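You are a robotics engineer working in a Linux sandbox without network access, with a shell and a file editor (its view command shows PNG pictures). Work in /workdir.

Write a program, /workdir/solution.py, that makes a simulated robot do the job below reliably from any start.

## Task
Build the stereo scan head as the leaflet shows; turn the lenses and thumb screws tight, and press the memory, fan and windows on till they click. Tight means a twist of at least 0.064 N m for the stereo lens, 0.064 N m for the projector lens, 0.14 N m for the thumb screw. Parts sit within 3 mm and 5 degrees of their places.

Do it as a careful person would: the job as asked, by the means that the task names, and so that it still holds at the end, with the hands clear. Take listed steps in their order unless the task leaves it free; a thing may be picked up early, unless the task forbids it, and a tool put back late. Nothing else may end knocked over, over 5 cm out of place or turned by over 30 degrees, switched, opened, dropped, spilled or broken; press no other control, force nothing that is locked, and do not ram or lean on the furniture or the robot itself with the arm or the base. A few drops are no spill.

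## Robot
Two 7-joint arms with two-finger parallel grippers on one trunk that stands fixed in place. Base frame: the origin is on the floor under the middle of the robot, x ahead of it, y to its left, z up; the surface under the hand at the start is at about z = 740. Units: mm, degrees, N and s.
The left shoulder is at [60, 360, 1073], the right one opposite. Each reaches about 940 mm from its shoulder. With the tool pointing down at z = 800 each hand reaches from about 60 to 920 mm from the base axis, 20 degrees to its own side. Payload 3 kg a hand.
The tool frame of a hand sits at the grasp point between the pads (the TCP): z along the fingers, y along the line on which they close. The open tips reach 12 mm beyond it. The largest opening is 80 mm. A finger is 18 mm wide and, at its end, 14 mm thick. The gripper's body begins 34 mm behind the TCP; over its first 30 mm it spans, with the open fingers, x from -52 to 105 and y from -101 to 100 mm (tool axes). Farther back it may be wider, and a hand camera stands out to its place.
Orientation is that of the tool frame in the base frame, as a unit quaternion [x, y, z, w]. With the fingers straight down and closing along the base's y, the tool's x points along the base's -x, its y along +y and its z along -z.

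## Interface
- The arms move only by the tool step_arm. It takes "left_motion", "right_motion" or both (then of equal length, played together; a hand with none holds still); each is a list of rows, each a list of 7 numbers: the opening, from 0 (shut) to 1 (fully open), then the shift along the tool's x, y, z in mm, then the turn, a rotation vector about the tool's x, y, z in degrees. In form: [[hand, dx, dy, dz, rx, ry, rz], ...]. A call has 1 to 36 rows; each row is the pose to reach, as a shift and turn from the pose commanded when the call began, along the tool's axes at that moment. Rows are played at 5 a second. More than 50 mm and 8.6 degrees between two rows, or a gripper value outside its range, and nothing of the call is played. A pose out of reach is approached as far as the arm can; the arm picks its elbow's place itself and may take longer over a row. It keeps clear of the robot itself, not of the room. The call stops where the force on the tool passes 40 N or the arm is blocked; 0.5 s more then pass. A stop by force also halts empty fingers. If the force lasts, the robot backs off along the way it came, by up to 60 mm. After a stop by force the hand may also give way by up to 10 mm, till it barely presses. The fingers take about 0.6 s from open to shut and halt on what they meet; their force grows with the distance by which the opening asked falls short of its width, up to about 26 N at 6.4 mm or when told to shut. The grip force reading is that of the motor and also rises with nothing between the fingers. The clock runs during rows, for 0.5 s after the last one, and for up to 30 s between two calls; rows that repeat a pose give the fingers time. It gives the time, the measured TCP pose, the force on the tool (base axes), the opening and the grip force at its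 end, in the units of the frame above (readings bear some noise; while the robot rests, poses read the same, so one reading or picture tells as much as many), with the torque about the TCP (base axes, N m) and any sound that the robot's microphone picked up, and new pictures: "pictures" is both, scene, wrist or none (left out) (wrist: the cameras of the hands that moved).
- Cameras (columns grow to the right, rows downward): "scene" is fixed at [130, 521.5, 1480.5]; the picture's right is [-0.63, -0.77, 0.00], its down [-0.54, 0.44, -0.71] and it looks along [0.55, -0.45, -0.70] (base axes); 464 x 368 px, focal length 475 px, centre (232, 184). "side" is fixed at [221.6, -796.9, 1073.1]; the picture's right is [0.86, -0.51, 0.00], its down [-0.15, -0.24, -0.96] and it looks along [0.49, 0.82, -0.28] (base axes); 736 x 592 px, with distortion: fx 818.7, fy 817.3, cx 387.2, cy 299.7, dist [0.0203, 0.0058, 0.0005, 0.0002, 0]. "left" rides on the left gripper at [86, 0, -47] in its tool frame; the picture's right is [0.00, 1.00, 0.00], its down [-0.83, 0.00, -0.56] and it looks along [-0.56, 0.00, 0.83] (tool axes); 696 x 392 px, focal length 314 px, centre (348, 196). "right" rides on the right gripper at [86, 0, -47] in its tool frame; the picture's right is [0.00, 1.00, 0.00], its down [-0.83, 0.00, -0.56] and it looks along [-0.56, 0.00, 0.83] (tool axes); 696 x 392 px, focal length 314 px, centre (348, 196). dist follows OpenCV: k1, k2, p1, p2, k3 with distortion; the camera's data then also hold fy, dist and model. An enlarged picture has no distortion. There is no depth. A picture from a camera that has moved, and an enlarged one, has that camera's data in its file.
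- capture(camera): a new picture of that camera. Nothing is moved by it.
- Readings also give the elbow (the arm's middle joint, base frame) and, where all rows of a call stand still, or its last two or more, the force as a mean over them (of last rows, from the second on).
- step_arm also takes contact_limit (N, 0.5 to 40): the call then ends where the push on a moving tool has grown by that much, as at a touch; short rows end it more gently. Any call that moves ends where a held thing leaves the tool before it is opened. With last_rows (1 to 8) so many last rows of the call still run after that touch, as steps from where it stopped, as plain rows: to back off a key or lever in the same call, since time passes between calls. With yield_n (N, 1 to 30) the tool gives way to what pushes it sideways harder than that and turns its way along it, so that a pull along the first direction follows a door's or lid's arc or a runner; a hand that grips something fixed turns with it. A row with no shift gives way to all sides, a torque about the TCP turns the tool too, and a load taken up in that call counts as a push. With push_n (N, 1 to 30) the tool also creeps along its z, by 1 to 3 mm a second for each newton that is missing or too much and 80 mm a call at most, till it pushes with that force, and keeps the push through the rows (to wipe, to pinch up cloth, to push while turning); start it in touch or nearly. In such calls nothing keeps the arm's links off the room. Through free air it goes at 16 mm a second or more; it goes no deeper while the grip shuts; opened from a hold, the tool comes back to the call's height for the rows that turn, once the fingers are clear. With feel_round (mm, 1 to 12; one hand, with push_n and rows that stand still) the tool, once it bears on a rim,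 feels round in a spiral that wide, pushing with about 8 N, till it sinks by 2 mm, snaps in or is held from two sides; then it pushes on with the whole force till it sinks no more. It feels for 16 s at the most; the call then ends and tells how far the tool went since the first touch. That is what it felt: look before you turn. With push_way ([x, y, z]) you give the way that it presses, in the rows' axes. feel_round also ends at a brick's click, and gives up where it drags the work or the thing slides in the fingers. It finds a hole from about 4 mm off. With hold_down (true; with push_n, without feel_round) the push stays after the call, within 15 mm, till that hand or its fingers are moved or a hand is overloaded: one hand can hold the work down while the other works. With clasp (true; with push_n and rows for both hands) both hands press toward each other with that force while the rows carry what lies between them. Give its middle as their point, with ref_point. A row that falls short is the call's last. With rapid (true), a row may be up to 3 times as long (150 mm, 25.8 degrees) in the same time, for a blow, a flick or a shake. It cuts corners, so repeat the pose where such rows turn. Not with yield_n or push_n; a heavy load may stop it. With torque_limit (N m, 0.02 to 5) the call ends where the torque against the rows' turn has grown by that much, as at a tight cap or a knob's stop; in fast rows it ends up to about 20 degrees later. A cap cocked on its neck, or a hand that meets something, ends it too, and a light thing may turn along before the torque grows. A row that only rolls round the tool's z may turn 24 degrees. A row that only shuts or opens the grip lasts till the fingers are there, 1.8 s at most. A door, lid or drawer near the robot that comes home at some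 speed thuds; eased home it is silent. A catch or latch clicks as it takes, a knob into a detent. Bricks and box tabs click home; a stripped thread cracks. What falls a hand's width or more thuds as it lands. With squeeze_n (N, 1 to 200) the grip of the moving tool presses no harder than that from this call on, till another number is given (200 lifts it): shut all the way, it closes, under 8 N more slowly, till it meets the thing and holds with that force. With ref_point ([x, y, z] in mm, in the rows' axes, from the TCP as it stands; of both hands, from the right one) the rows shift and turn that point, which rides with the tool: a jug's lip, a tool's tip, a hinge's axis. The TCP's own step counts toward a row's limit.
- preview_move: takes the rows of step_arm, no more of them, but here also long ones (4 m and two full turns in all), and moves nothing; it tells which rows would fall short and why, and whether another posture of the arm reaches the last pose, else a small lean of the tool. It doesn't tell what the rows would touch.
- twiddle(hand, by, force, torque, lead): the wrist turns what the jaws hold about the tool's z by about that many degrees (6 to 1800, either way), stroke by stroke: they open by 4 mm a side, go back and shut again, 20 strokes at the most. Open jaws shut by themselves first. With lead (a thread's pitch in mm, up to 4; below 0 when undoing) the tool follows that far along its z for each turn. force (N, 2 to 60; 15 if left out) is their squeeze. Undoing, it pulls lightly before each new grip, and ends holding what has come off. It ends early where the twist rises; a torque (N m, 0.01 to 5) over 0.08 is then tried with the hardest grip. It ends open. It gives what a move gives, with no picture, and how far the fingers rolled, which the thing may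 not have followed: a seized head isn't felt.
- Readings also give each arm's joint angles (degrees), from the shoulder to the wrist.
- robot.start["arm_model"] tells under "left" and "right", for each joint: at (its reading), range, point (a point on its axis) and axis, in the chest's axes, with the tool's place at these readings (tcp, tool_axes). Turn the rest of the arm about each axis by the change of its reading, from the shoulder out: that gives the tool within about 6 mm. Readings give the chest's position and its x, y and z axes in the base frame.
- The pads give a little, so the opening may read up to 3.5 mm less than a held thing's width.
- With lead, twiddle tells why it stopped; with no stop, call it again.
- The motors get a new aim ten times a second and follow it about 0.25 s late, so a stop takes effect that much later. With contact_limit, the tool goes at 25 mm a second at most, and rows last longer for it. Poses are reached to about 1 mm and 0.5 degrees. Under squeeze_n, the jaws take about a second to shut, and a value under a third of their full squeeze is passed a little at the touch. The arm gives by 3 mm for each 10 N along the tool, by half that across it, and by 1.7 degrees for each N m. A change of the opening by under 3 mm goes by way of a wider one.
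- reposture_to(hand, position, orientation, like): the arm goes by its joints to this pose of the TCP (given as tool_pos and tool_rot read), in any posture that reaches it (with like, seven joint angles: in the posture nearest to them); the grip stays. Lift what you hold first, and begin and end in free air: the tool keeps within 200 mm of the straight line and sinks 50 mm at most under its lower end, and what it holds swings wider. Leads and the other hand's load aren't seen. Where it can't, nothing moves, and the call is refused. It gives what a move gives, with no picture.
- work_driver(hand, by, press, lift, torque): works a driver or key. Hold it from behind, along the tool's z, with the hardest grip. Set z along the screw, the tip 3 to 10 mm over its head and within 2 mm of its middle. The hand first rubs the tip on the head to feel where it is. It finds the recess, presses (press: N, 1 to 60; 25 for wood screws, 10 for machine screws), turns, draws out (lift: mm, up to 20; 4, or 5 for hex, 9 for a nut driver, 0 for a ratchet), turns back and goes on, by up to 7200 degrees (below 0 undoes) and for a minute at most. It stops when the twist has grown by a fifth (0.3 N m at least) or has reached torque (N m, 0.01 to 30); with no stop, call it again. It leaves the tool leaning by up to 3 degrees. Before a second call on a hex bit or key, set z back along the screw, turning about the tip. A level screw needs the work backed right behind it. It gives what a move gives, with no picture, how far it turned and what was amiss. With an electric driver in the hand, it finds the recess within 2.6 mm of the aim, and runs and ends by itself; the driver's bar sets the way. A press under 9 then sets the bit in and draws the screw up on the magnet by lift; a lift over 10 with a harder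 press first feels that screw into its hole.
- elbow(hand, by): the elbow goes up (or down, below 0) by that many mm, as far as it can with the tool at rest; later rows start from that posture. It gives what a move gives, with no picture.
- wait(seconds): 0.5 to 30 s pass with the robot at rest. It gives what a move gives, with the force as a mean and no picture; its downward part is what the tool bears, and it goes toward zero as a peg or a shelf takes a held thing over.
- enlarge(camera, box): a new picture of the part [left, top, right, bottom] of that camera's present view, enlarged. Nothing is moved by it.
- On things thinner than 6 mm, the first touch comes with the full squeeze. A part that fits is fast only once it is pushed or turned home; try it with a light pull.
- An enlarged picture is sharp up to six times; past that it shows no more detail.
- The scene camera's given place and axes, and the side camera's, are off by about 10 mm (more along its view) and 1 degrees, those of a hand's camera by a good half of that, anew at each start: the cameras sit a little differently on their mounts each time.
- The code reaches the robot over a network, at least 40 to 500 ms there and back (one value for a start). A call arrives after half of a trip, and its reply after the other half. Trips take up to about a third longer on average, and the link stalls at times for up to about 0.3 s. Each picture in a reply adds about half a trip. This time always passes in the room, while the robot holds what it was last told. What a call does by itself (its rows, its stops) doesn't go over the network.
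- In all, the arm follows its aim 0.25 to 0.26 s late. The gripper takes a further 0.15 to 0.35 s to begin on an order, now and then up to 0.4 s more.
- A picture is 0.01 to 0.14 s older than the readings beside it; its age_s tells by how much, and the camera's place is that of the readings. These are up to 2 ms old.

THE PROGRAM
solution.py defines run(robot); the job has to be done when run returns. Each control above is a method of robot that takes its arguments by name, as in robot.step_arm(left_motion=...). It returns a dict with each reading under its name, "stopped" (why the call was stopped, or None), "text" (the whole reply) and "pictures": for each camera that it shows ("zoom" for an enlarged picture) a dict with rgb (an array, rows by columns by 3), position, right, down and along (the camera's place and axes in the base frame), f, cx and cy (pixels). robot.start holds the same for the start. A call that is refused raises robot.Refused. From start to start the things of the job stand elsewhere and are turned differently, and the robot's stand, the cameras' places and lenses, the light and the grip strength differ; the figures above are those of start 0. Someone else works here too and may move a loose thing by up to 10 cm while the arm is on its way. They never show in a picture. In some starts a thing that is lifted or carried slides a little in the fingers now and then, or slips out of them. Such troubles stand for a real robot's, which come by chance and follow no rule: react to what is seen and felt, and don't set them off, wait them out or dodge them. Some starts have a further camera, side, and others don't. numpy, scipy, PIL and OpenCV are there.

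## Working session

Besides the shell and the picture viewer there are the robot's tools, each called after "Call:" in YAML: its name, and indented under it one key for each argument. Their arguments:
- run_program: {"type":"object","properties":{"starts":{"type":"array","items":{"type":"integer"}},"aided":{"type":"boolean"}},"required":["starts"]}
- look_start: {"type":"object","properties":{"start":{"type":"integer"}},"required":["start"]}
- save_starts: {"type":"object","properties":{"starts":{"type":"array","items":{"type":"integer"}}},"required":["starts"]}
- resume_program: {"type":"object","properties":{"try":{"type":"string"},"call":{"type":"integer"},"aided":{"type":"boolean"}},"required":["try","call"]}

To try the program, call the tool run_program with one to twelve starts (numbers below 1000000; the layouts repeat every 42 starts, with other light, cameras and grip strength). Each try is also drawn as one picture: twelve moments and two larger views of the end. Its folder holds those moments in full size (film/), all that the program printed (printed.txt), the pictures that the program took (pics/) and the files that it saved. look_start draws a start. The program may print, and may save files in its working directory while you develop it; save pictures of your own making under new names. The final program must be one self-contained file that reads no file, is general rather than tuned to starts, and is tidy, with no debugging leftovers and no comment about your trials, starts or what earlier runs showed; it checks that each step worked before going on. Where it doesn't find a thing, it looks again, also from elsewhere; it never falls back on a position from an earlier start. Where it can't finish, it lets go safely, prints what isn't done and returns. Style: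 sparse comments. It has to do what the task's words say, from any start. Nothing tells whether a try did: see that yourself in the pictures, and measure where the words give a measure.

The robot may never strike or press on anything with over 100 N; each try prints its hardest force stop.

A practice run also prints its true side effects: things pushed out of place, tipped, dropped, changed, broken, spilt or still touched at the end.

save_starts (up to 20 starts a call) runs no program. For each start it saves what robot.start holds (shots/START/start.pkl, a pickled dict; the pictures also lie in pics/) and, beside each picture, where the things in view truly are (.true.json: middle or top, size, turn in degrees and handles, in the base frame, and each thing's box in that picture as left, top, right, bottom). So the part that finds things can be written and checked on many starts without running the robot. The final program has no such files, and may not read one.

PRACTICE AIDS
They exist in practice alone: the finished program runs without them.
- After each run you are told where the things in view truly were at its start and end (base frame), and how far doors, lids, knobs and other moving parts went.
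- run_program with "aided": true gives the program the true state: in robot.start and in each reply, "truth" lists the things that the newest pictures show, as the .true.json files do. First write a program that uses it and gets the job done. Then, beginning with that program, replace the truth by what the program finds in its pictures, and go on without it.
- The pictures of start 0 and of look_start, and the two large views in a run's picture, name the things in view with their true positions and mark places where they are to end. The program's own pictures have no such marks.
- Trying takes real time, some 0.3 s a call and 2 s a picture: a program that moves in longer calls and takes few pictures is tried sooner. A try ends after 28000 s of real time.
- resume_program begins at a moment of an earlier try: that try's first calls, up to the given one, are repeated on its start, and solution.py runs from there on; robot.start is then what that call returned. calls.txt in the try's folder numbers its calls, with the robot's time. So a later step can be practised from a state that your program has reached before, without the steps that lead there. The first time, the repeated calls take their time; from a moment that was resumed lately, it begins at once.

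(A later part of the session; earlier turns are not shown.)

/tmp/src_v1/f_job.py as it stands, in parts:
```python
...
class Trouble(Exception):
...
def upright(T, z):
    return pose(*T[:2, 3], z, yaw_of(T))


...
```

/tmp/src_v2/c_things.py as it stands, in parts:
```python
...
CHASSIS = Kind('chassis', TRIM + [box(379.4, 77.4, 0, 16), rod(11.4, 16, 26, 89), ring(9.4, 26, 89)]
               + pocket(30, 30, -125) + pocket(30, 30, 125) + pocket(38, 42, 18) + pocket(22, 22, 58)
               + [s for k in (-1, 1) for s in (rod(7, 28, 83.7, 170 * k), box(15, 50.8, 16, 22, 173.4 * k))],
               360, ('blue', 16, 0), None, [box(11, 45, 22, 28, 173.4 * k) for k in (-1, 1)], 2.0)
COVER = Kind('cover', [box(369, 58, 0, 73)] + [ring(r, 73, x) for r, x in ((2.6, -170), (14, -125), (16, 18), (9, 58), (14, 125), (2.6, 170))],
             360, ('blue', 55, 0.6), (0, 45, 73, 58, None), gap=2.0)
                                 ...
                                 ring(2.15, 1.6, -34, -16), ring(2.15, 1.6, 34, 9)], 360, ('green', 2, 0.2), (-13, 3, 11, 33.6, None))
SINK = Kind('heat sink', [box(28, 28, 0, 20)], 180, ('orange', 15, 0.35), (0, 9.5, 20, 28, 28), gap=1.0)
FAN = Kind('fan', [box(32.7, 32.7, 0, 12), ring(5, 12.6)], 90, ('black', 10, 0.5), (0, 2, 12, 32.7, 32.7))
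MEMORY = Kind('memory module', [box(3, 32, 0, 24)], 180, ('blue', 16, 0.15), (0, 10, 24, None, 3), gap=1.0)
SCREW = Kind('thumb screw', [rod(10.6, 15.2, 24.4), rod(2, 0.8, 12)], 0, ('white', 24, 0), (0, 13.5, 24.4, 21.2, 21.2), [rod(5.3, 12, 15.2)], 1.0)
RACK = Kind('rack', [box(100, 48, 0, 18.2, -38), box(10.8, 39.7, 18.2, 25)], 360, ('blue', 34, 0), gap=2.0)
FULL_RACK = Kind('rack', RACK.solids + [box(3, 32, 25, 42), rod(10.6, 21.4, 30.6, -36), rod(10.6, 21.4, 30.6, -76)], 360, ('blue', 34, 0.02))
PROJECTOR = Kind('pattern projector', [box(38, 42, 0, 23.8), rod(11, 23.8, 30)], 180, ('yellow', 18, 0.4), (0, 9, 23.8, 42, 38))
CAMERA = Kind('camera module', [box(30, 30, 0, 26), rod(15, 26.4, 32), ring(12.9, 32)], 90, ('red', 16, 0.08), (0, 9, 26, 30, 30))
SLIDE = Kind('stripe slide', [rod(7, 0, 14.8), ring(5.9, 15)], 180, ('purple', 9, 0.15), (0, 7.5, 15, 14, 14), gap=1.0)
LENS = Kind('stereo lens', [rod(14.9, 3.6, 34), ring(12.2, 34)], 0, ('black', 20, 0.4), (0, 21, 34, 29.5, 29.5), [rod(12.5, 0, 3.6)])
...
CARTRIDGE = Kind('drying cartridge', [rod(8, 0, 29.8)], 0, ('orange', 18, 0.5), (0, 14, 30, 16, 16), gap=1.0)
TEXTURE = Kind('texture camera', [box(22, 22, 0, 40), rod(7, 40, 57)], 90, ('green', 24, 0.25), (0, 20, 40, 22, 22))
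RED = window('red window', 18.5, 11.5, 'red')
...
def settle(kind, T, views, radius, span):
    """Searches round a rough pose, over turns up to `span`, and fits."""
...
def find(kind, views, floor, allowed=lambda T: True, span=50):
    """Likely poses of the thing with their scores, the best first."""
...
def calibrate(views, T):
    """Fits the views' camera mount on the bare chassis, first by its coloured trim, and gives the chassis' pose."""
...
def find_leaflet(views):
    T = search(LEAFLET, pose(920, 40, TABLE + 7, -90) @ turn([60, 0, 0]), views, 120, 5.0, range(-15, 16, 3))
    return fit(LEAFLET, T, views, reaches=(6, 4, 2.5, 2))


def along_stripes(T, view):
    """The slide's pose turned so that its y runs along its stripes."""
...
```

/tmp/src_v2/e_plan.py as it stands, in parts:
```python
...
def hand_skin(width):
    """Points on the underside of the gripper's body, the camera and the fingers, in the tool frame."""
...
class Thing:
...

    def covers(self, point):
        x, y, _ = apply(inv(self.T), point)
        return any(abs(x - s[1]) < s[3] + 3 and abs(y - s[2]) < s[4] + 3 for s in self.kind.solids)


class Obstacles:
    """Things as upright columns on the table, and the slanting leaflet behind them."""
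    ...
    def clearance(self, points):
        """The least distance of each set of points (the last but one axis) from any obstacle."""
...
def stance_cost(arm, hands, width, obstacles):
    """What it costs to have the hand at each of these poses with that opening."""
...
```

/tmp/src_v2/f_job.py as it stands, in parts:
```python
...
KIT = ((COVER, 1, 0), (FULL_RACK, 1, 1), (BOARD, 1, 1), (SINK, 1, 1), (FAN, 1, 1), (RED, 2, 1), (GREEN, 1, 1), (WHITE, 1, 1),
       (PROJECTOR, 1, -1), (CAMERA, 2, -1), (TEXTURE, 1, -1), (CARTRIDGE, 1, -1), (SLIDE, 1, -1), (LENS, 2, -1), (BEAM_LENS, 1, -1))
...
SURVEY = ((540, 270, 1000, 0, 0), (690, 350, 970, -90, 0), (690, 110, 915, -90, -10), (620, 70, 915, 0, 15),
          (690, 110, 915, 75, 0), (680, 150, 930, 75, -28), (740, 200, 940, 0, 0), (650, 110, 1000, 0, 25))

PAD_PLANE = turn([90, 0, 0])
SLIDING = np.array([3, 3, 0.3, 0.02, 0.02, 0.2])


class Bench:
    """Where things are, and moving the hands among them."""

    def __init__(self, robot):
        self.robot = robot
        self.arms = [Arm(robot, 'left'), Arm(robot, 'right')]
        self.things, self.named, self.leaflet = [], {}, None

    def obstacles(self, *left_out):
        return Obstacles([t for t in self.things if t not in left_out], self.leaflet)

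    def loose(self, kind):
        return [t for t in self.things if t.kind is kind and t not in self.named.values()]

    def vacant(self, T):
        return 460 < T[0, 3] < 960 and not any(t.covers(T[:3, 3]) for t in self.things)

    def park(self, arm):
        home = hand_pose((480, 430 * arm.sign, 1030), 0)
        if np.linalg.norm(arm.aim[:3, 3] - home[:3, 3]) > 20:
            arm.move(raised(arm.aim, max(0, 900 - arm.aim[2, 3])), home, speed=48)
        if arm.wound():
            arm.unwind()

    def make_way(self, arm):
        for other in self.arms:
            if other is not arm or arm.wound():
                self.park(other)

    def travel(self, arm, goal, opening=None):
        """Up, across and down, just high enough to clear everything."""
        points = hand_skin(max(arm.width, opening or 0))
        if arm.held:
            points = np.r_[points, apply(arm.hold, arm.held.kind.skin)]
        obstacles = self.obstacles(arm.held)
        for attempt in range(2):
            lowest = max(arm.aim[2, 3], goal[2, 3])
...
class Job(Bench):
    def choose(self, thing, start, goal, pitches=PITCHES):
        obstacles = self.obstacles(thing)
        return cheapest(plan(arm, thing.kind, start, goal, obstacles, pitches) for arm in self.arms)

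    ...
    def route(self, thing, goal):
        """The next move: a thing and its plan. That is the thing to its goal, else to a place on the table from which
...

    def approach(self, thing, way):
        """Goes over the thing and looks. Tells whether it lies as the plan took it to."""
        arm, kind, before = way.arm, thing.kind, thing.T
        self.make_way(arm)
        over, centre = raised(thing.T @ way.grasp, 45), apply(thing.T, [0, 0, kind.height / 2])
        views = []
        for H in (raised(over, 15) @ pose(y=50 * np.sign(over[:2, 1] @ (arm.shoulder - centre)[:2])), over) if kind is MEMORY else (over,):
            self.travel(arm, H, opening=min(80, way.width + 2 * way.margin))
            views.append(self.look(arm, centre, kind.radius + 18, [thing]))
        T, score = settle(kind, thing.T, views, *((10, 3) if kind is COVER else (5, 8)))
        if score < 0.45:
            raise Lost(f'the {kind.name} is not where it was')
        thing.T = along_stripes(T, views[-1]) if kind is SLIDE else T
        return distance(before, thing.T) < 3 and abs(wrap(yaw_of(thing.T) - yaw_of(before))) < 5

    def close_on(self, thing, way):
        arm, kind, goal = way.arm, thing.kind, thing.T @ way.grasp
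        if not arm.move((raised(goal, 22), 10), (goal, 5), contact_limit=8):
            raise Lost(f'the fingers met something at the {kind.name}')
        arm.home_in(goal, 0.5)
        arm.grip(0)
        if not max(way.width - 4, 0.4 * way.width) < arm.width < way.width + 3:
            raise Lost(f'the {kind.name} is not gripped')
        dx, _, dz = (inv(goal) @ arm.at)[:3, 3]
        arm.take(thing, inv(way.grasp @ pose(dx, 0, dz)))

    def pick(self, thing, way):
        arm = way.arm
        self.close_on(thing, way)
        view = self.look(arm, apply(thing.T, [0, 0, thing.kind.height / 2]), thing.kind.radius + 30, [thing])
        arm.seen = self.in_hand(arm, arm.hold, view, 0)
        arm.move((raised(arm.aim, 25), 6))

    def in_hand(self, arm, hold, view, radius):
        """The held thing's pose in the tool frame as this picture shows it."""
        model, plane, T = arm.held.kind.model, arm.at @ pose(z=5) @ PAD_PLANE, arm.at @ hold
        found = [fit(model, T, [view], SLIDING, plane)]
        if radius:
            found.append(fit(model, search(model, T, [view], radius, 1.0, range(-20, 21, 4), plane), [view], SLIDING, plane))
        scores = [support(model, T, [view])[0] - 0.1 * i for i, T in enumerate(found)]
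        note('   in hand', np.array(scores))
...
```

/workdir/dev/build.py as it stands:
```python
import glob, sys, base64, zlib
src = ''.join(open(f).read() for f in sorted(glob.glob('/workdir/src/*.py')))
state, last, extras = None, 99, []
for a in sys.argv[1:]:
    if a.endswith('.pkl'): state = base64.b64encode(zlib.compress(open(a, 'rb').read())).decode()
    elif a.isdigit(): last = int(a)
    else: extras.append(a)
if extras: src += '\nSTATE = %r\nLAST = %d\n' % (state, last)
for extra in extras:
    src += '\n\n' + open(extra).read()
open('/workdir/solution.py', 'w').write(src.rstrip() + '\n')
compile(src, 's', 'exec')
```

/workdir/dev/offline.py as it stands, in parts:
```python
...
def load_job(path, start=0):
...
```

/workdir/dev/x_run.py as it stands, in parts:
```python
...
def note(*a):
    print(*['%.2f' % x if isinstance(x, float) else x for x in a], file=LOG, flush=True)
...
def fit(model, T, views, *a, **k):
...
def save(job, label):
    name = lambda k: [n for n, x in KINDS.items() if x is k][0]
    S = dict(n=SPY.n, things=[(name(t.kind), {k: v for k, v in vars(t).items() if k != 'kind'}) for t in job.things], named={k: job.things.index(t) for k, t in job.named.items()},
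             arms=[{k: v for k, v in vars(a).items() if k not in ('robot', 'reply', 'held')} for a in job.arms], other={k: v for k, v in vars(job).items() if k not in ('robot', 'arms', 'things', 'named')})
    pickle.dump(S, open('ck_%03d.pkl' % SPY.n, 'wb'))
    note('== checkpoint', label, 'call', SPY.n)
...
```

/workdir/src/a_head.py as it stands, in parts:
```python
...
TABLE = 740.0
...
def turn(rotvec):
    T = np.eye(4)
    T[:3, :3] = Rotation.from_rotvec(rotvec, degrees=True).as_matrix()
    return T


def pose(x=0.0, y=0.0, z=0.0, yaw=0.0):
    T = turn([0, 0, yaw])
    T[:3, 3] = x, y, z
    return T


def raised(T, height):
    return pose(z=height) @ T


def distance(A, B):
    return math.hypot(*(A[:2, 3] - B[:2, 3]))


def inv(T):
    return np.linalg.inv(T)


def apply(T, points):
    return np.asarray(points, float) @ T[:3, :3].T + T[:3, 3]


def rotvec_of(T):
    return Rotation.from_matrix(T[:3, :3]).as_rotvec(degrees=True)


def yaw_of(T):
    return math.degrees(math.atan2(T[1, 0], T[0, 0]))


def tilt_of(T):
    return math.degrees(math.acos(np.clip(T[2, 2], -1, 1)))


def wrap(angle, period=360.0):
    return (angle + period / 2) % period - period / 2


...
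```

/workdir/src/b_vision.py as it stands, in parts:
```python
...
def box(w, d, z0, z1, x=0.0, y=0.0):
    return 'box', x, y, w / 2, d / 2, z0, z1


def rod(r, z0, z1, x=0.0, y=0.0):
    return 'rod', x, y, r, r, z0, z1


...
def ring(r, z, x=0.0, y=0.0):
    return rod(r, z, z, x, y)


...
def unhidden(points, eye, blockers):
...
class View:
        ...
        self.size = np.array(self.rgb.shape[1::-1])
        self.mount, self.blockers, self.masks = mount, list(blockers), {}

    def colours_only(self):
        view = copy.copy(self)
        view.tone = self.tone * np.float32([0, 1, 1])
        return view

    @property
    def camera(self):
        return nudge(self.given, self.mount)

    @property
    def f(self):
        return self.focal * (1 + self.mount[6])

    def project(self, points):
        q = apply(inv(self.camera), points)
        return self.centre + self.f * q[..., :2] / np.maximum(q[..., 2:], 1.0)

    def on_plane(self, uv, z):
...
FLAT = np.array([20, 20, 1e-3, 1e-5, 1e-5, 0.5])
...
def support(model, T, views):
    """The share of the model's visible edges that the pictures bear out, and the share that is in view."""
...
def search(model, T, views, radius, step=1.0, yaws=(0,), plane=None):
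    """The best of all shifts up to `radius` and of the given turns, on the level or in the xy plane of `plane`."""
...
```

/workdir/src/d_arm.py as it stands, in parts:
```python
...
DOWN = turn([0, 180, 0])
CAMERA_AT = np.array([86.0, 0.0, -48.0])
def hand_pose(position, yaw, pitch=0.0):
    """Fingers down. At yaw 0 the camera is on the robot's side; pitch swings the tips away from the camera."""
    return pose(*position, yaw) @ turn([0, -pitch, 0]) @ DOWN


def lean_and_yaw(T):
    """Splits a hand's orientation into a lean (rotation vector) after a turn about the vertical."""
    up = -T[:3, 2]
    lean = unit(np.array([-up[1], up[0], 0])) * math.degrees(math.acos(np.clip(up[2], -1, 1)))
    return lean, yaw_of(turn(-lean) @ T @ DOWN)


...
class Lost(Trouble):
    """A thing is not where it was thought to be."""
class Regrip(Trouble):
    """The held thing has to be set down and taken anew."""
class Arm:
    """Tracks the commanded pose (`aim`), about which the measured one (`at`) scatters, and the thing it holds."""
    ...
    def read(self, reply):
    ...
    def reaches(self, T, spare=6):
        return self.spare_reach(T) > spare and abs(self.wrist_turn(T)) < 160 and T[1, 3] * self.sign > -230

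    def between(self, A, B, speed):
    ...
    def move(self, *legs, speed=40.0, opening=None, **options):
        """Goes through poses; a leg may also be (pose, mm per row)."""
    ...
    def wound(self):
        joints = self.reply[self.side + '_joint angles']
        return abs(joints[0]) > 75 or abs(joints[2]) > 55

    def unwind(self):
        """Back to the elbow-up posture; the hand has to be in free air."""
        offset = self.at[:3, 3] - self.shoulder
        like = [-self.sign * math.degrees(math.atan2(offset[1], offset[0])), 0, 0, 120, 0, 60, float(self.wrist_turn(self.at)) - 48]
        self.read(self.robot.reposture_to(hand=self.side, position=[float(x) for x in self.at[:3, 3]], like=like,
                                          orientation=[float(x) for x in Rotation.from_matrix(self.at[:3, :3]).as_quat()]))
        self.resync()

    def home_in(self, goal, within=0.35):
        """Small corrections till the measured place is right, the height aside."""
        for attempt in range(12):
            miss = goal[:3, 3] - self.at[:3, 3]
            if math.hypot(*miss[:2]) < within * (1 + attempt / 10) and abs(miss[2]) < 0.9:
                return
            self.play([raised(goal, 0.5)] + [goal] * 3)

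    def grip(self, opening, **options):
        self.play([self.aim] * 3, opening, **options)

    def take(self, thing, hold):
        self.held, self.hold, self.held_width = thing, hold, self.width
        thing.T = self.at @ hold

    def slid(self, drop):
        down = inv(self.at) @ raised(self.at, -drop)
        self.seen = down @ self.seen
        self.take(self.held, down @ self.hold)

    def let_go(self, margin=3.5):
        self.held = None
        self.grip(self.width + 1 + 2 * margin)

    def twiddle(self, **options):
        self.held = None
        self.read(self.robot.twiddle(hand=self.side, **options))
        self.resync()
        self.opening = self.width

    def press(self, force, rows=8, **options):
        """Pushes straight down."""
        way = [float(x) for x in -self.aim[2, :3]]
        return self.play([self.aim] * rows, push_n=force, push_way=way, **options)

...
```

```bash
cd /workdir && python3 - <<'EOF'
p='src/c_things.py'; s=open(p).read()
s=s.replace("[box(28, 28, 0, 20)]","[box(28, 27.8, 1, 20)]")
s=s.replace("[box(38, 42, 0, 23.8), rod(11, 23.8, 30)]","[box(37.3, 41.3, 0.9, 24), rod(11, 24, 30)]")
s=s.replace("[box(30, 30, 0, 26), rod(15, 26.4, 32), ring(12.9, 32)]","[box(29.3, 29.3, 0.9, 26.4), rod(15, 26.6, 31.8), ring(12.9, 31.8)]")
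s=s.replace("[rod(7, 0, 14.8), ring(5.9, 15)]","[rod(7, 1, 14.8), ring(5.5, 15)]")
s=s.replace("[box(22, 22, 0, 40), rod(7, 40, 57)]","[box(21.5, 21.5, 0.8, 40), rod(7, 40, 57)]")
open(p,'w').write(s)

p='src/f_job.py'; s=open(p).read()
head=s[:s.index("PAD_PLANE = ")]
body='''PAD_PLANE = turn([90, 0, 0])


class Bench:
    """Where things are, and moving the hands among them."""

    def __init__(self, robot):
        self.arms = [Arm(robot, 'left'), Arm(robot, 'right')]
        self.things, self.named, self.leaflet = [], {}, None

    def obstacles(self, *left_out):
        return Obstacles([t for t in self.things if t not in left_out], self.leaflet)

    def blockers(self, near, subjects):
        return [(t.T, t.kind.solids) for t in self.things if t not in subjects and distance(t.T, near) < t.kind.radius + 150]

    def loose(self, kind):
        return [t for t in self.things if t.kind is kind and t not in self.named.values()]

    def vacant(self, T):
        return 460 < T[0, 3] < 960 and not any(t.covers(T[:3, 3]) for t in self.things)

    def park(self, arm):
        home = hand_pose((480, 430 * arm.sign, 1030), 0)
        if np.linalg.norm(arm.aim[:3, 3] - home[:3, 3]) > 20:
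            arm.move(raised(arm.aim, max(0, 900 - arm.aim[2, 3])), home, speed=48)
        if arm.wound():
            arm.unwind()

    def make_way(self, arm):
        for other in self.arms:
            if other is not arm or arm.wound():
                self.park(other)

    def travel(self, arm, goal, opening=None):
        """Up, across and down, just high enough to clear everything, even if the load should sag."""
        points = hand_skin(max(arm.width, opening or 0))
        if arm.held:
            points = np.r_[points, apply(inv(arm.at) @ raised(arm.held.T, -20), arm.held.kind.skin)]
        obstacles = self.obstacles(arm.held)
        for attempt in range(2):
            lowest = max(arm.aim[2, 3], goal[2, 3])
            for level in np.arange(lowest, max(lowest, 960) + 1, 10):
                start, end = (raised(T, level - T[2, 3]) for T in (arm.aim, goal))
                if obstacles.clearance(np.array([apply(T, points) for T in arm.between(start, end, 10)])).min() > 14:
                    break
            if arm.move((start, 25), (end, 30 if arm.held else 40), (goal, 20), opening=opening):
                return
            if arm.reply['stopped']:
                break
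            self.park(arm)
        raise Trouble('the way is blocked')

    def look(self, arm, target=None, radius=0.0, subjects=()):
        view = arm.look(target, radius)
        view.blockers += self.blockers(arm.at, subjects)
        return view

    def look_at(self, arm, thing, margin=18):
        return self.look(arm, thing.middle, thing.kind.radius + margin, [thing])

    def vantage(self, arm, thing, wish):
        """The wished pose of the hand, or else one from which the neighbours hide less of the thing."""
        points, blockers, obstacles = apply(thing.T, thing.kind.skin), self.blockers(thing.T, [thing]), self.obstacles()
        above = [hand_pose(thing.middle + [0, 0, 110], yaw_of(wish @ DOWN) + yaw) @ pose(-x) for yaw in range(0, 360, 45) for x in (20, 50)]
        poses = [wish] + [H for H, cost in zip(above, stance_cost(arm, above, 80, obstacles)) if cost < 2]
        return max(poses, key=lambda H: min(0.75, unhidden(points, apply(H, CAMERA_AT), blockers).mean()))

    def survey(self):
        views = {}
        for arm in self.arms:
            self.park(arm)
        for arm in self.arms:
            s = arm.sign
            views[s] = []
            for x, y, z, yaw, pitch in SURVEY:
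                arm.move(hand_pose((x, y * s, z), yaw * s, pitch))
                views[s].append(arm.look())
            self.park(arm)
            found = find(CHASSIS, views[s][:1], TABLE) or find(CHASSIS, views[s], TABLE)
            if not found:
                raise Trouble('the chassis is nowhere to be seen')
            chassis = calibrate(views[s][:-1], found[0][1])
        self.named['chassis'] = Thing(CHASSIS, chassis)
        self.things.append(self.named['chassis'])
        self.leaflet = find_leaflet([views[1][-1], views[-1][-1]])
        for kind, count, side in KIT:
            seen = [views[side][i] for i in (0, 1, 6)] if side else views[-1][:-1]
            for score, T in find(kind, seen, TABLE, lambda T: self.vacant(T) and T[1, 3] * side >= 0)[:count]:
                if score > 0.38:
                    self.enter(kind, T)

    def enter(self, kind, T):
        if kind is FULL_RACK:
            self.things += [Thing(RACK, T), Thing(MEMORY, T @ pose(z=18))] + [Thing(SCREW, T @ pose(u, 0, 6.2)) for u in (-36, -76)]
        else:
            self.things.append(Thing(kind, T))

    def seek(self, kind, near):
        """Looks for a thing from above the place `near`, then from all round."""
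        x, y = near[:2, 3]
        poses = [hand_pose((min(x - 60, 740), y, 920), 0), hand_pose((min(x, 740), y + 60, 920), -90), hand_pose((min(x, 740), y - 60, 920), 90)]
        poses += [hand_pose((x, y * s, z), yaw * s, pitch) for s in (np.sign(y), -np.sign(y)) for x, y, z, yaw, pitch in SURVEY[:2] + SURVEY[6:7]]
        views = []
        for H in poses:
            arm = self.arms[int(H[1, 3] < 0)]
            if not arm.reaches(H):
                continue
            self.make_way(arm)
            self.travel(arm, H, opening=80)
            views.append(self.look(arm))
            for score, T in find(kind, views[-3:], TABLE, self.vacant, 90)[:1]:
                note('seek', kind.name, score, T[:3, 3], yaw_of(T))
                if score > 0.45:
                    return self.enter(kind, T)
        raise Trouble(f'the {kind.name} is nowhere to be seen')

    def relocate(self, arm):
        """Finds the chassis anew, and with it all that is on it."""
        chassis, body = self.named['chassis'], self.named.get('cover', self.named['chassis'])
        self.make_way(arm)
        views = []
        for u in (-90, 90):
            self.travel(arm, hand_pose(apply(chassis.T, [u, -30, 185]), yaw_of(chassis.T) + 90), opening=80)
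            views.append(arm.look())
        for radius, span in ((6, 2), (110, 30)):
            T, score = settle(body.kind, body.T, views, radius, span)
            note('relocate', score, (inv(body.T) @ T)[:2, 3], yaw_of(inv(body.T) @ T))
            if score > 0.35:
                shift = T @ inv(body.T)
                for thing in self.named.values():
                    thing.T = shift @ thing.T
                return
        raise Trouble('the chassis is nowhere to be seen')


class Job(Bench):
'''
mid=s[s.index("    def choose("):s.index("    def approach(")]
tail='''    def approach(self, thing, way):
        """Goes over the thing and looks. Tells whether it lies as the plan took it to."""
        arm, kind, before = way.arm, thing.kind, thing.T
        self.make_way(arm)
        over, opening = raised(thing.T @ way.grasp, 45), min(80, way.width + 2 * way.margin)
        stands = [self.vantage(arm, thing, over)]
        if kind is MEMORY:
            stands.insert(0, raised(over, 15) @ pose(y=50 * np.sign(over[:2, 1] @ (arm.shoulder - thing.middle)[:2])))
        views = []
        for H in stands:
            self.travel(arm, H, opening)
            views.append(self.look_at(arm, thing))
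        T, score = settle(kind, thing.T, views, *((10, 3) if kind is COVER else (5, 8)))
        if score < 0.45:
            raise Lost(f'the {kind.name} is not where it was')
        thing.T = along_stripes(T, views[-1]) if kind is SLIDE else T
        if distance(before, thing.T) > 3 or abs(wrap(yaw_of(thing.T) - yaw_of(before))) > 5:
            return False
        if H is not over:
            self.travel(arm, over)
        return True

    def close_on(self, thing, way):
        arm, kind, goal = way.arm, thing.kind, thing.T @ way.grasp
        if not arm.move((raised(goal, 22), 10), (goal, 5), contact_limit=8):
            raise Lost(f'the fingers met something at the {kind.name}')
        arm.home_in(goal, 0.5)
        arm.grip(0)
        if not max(way.width - 4, 0.4 * way.width) < arm.width < way.width + 3:
            raise Lost(f'the {kind.name} is not gripped')
        dx, _, dz = (inv(goal) @ arm.at)[:3, 3]
        arm.take(thing, inv(way.grasp @ pose(dx, 0, dz)))

    def pick(self, thing, way):
        arm, model = way.arm, thing.kind.model
        self.close_on(thing, way)
        view = self.look_at(arm, thing, 30)
        T = fit(model, thing.T, [view], np.array([2, 2, 0.3, 0.02, 0.02, 0.05]), arm.at @ pose(z=5) @ PAD_PLANE)
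        arm.seen = inv(arm.at) @ T
        note('   in hand', support(model, T, [view])[0])
        arm.move((raised(arm.aim, 25), 6))

    def check_hold(self, arm):
        """Looks whether the held thing has slid down in the fingers, and allows for it. Tells by how much."""
        thing = arm.held
        view, model, T = self.look_at(arm, thing, 30), thing.kind.model, arm.at @ arm.seen
        drop = max(np.arange(0, 24, 0.7), key=lambda d: support(model, raised(T, -d), [view])[0] - 0.08 * (d > 1.5))
        now = fit(model, raised(T, -drop), [view], np.array([0.05, 0.05, 3, 1e-4, 1e-4, 1e-4]), reaches=(1.0, 0.7))
        drop, score = T[2, 3] - now[2, 3], support(model, now, [view])[0]
        note('   SLID' if drop > 0.9 else '   sag', drop, score)
        if drop > 0.9:
            arm.slid(drop)
        return drop if score > 0.45 else np.inf

    def put_down(self, arm, goal):
        thing = arm.held
        self.travel(arm, raised(goal, 30) @ inv(arm.hold))
        self.check_hold(arm)
        arm.move((raised(goal, 4) @ inv(arm.hold), 5), contact_limit=4)
        arm.press(3, 8)
        arm.press(1, 4)
        arm.let_go(5)
        thing.T = upright(thing.T, TABLE)
        arm.move((raised(arm.aim, 35), 10))

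    def sight(self, arm, step, spin):
        """From over the place, with the part in hand: the place at its base's foot, as the picture shows it."""
        thing, base = arm.held, self.named[step.base]
        offset = pose(step.u, 0, 0, spin)
        hover = raised(base.T @ offset, 110 if thing.kind is COVER else step.entry + 35)
        self.travel(arm, hover @ inv(arm.hold))
        if self.check_hold(arm) > 6 and thing.kind not in (MEMORY, SCREW):
            raise Regrip(f'the {step.name} has slid in the fingers')
        if thing.kind is COVER:
            return base.T @ offset
        view = self.look(arm, apply(base.T @ offset, [0, 0, step.entry]), thing.kind.radius + 30, [base])
        model = base.kind.model
        T = fit(model, search(model, base.T, [view], 3), [view], FLAT * [1, 1, 1, 1, 1, 1e-4 if base.kind.radius > 100 else 1])
        if support(model, T, [view])[0] < 0.35:
            self.astray = True
            raise Regrip(f'the {base.kind.name} is not where it was')
        return T @ offset

    def lower_in(self, arm, step, place, spiral):
        """Lets the held part down into its place, feeling for it if need be. Tells whether it went in."""
        def is_in():
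            x, y, z = (inv(place) @ arm.held.T)[:3, 3]
            note('   level', np.array([x, y, z - step.rest]), rotvec_of(inv(place) @ arm.held.T))
            return z < step.rest + 1.1 and math.hypot(x, y) < 3.5
        above = raised(place, step.entry + 3) @ inv(arm.hold)
        if arm.move((above, 8), contact_limit=6):
            arm.home_in(above)
        arm.clicked = False
        arm.press(4, int(step.entry - step.rest) + 9, yield_n=1.5)
        if is_in() or self.check_hold(arm) > 0.9 and is_in():
            return True
        arm.press(7, 6, yield_n=1.5)
        if is_in():
            return True
        arm.press(6, 4, feel_round=spiral)
        return is_in() or self.check_hold(arm) > 0.9 and is_in()

    def click(self, arm, step, place):
        for force in (8, 14, 20, 26):
            if not arm.clicked:
                arm.press(force, 6)
                note('   pressed', (inv(place) @ arm.held.T)[:3, 3] - [0, 0, step.seat])
        if not arm.clicked:
            raise Trouble(f'the {step.name} does not click')

    def tighten(self, arm, step, place):
        thing = arm.held
        if tilt_of(arm.at) < 178:
            arm.let_go()
            thing.T = raised(place, step.rest)
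            arm.move((raised(arm.aim, 20), 8))
            way = self.choose(thing, thing.T, thing.T, [0])
            self.approach(thing, way)
            self.close_on(thing, way)
            arm = way.arm
        for _ in range(5):
            arm.twiddle(by=1800, force=15, torque=1.6 * step.twist, lead=0.8)
            if arm.reply['stopped']:
                return arm
        raise Trouble(f'the {step.name} does not get tight')

    def insert(self, arm, step, spin):
        thing = arm.held
        for spiral in (2, 3, 4):
            place = self.sight(arm, step, spin)
            if self.lower_in(arm, step, place, spiral):
                break
            arm.move((raised(arm.aim, 12), 4))
        else:
            raise Regrip(f'the {step.name} does not go in')
        if step.click:
            self.click(arm, step, place)
        arm.press(1, 5)
        if step.twist:
            arm = self.tighten(arm, step, place)
        else:
            arm.let_go()
        thing.T = upright(thing.T, place[2, 3] + step.seat)
        arm.move((raised(arm.aim, 20), 8), (raised(arm.aim, 45), 15))
        view = self.look_at(arm, thing)
        thing.T = fit(thing.kind.model, thing.T, [view])
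        note('   left', (inv(place) @ thing.T)[:2, 3], yaw_of(inv(place) @ thing.T), support(thing.kind.model, thing.T, [view])[0])

    def fit_part(self, step):
        last, self.astray = self.named[step.base].T, step.kind is COVER
        for attempt in range(12):
            if self.astray:
                self.relocate(self.arms[1])
                self.astray = False
            goal = self.named[step.base].T @ pose(step.u, 0, step.rest)
            if not self.loose(step.kind):
                self.seek(step.kind, last)
            if step.kind is SCREW:
                thing = min(self.loose(SCREW), key=lambda t: self.choose(t, t.T, goal).cost)
            else:
                thing = min(self.loose(step.kind), key=lambda t: distance(t.T, goal))
            thing, way = self.route(thing, goal)
            if not way.arm:
                raise Trouble(f'there is no way to grip the {step.name}')
            final = thing.kind is step.kind and distance(way.goal, goal) < 1
            note(step.name, '/', thing.kind.name, 'final' if final else 'relay', way.arm.side, way.cost, way.grasp[:3, 3], lean_and_yaw(way.grasp), way.margin)
            try:
                if not self.approach(thing, way):
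                    continue
                start = thing.T
                self.pick(thing, way)
                if not final:
                    self.put_down(way.arm, way.goal)
                    continue
                try:
                    self.insert(way.arm, step, yaw_of(inv(goal) @ way.goal))
                    self.named[step.name] = thing
                    return
                except Regrip as reason:
                    note('REGRIP', reason)
                    self.put_down(way.arm, start)
            except Lost as reason:
                note('LOST', reason)
                self.things.remove(thing)
                last = thing.T
                way.arm.let_go(7)
                way.arm.move((raised(way.arm.aim, 40), 10))
                self.seek(thing.kind, last)
        raise Trouble(f'the {step.name} is not done')
'''
open(p,'w').write(head+body+mid+tail)
p='src/e_plan.py'; s=open(p).read()
s=s.replace('''    def covers(self, point):''','''    @property
    def middle(self):
        return apply(self.T, [0, 0, self.kind.height / 2])

    def covers(self, point):''')
open(p,'w').write(s)
EOF
sed -i "s/if k not in ('robot', 'reply', 'held')/if k not in ('robot', 'reply', 'held')/" dev/x_run.py && python3 dev/build.py dev/x_run.py && cat > /tmp/c.py <<'EOF'
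exec(open('/workdir/dev/offline.py').read())
job=load_job('/workdir/runs/024_start7/ck_172.pkl',7)
t=job.loose(SLIDE)[0]; goal=job.named['projector'].T@pose(0,0,23.5)
_,way=job.route(t,goal); over=raised(t.T@way.grasp,45)
H=job.vantage(way.arm,t,over); print(H is over, H[:3,3], lean_and_yaw(H), over[:3,3], lean_and_yaw(over), yaw_of(over@DOWN))
for k in range(10):
    job=load_job(sorted(glob.glob('/workdir/runs/024_start%d/ck_*.pkl'%k))[-1],k); c=job.named['chassis']
    print(k,[[a.reaches(hand_pose(apply(c.T,[u,-30,185]),yaw_of(c.T)+90)) for u in (-90,90)] for a in job.arms], apply(c.T,[-90,-30,185]))
EOF
python3 /tmp/c.py
```

```text
False [ 786.52 -283.47  857.4 ] (array([ 0., -0.,  0.]), 30.00000002124506) [ 768.52 -293.86  805.24] (array([ 2.5 , -4.33,  0.  ]), 30.00000001048705) 30.00000002124506
0 [[np.True_, np.True_], [np.True_, np.True_]] [678.33 115.39 925.  ]
1 [[np.True_, np.True_], [np.True_, np.True_]] [659.69 111.25 925.  ]
2 [[np.True_, np.True_], [np.True_, np.True_]] [680.1   73.69 925.  ]
3 [[np.True_, np.True_], [np.True_, np.True_]] [687.48 109.18 925.  ]
4 [[np.True_, np.True_], [np.True_, np.True_]] [617.7  105.66 925.  ]
5 [[np.True_, np.True_], [np.True_, np.True_]] [651.54  82.12 925.  ]
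6 [[np.True_, np.True_], [np.True_, np.True_]] [634.57  85.12 925.  ]
7 [[np.True_, np.True_], [np.True_, np.True_]] [623.67  74.22 925.  ]
8 [[np.True_, np.True_], [np.True_, np.True_]] [669.26 111.79 925.  ]
9 [[np.True_, np.True_], [np.True_, np.True_]] [665.56 105.65 925.  ]
```

```bash
cd /workdir && python3 - <<'EOF'
p='src/f_job.py'; s=open(p).read()
old=s[s.index("        for radius, span in ((6, 2), (110, 30)):"):s.index("class Job(Bench)")]
new='''        T, score = settle(body.kind, body.T, views, 6, 2)
        if score < 0.4:
            score, T = (find(body.kind, views, body.T[2, 3]) or [(0, None)])[0]
        if score < 0.35:
            raise Trouble('the chassis is nowhere to be seen')
        note('relocate', score, (inv(body.T) @ T)[:2, 3], yaw_of(inv(body.T) @ T))
        shift = T @ inv(body.T)
        for thing in self.named.values():
            thing.T = shift @ thing.T


'''
s=s.replace(old,new)
open(p,'w').write(s)
EOF
python3 dev/build.py dev/x_run.py
```

```text
(no output)
```

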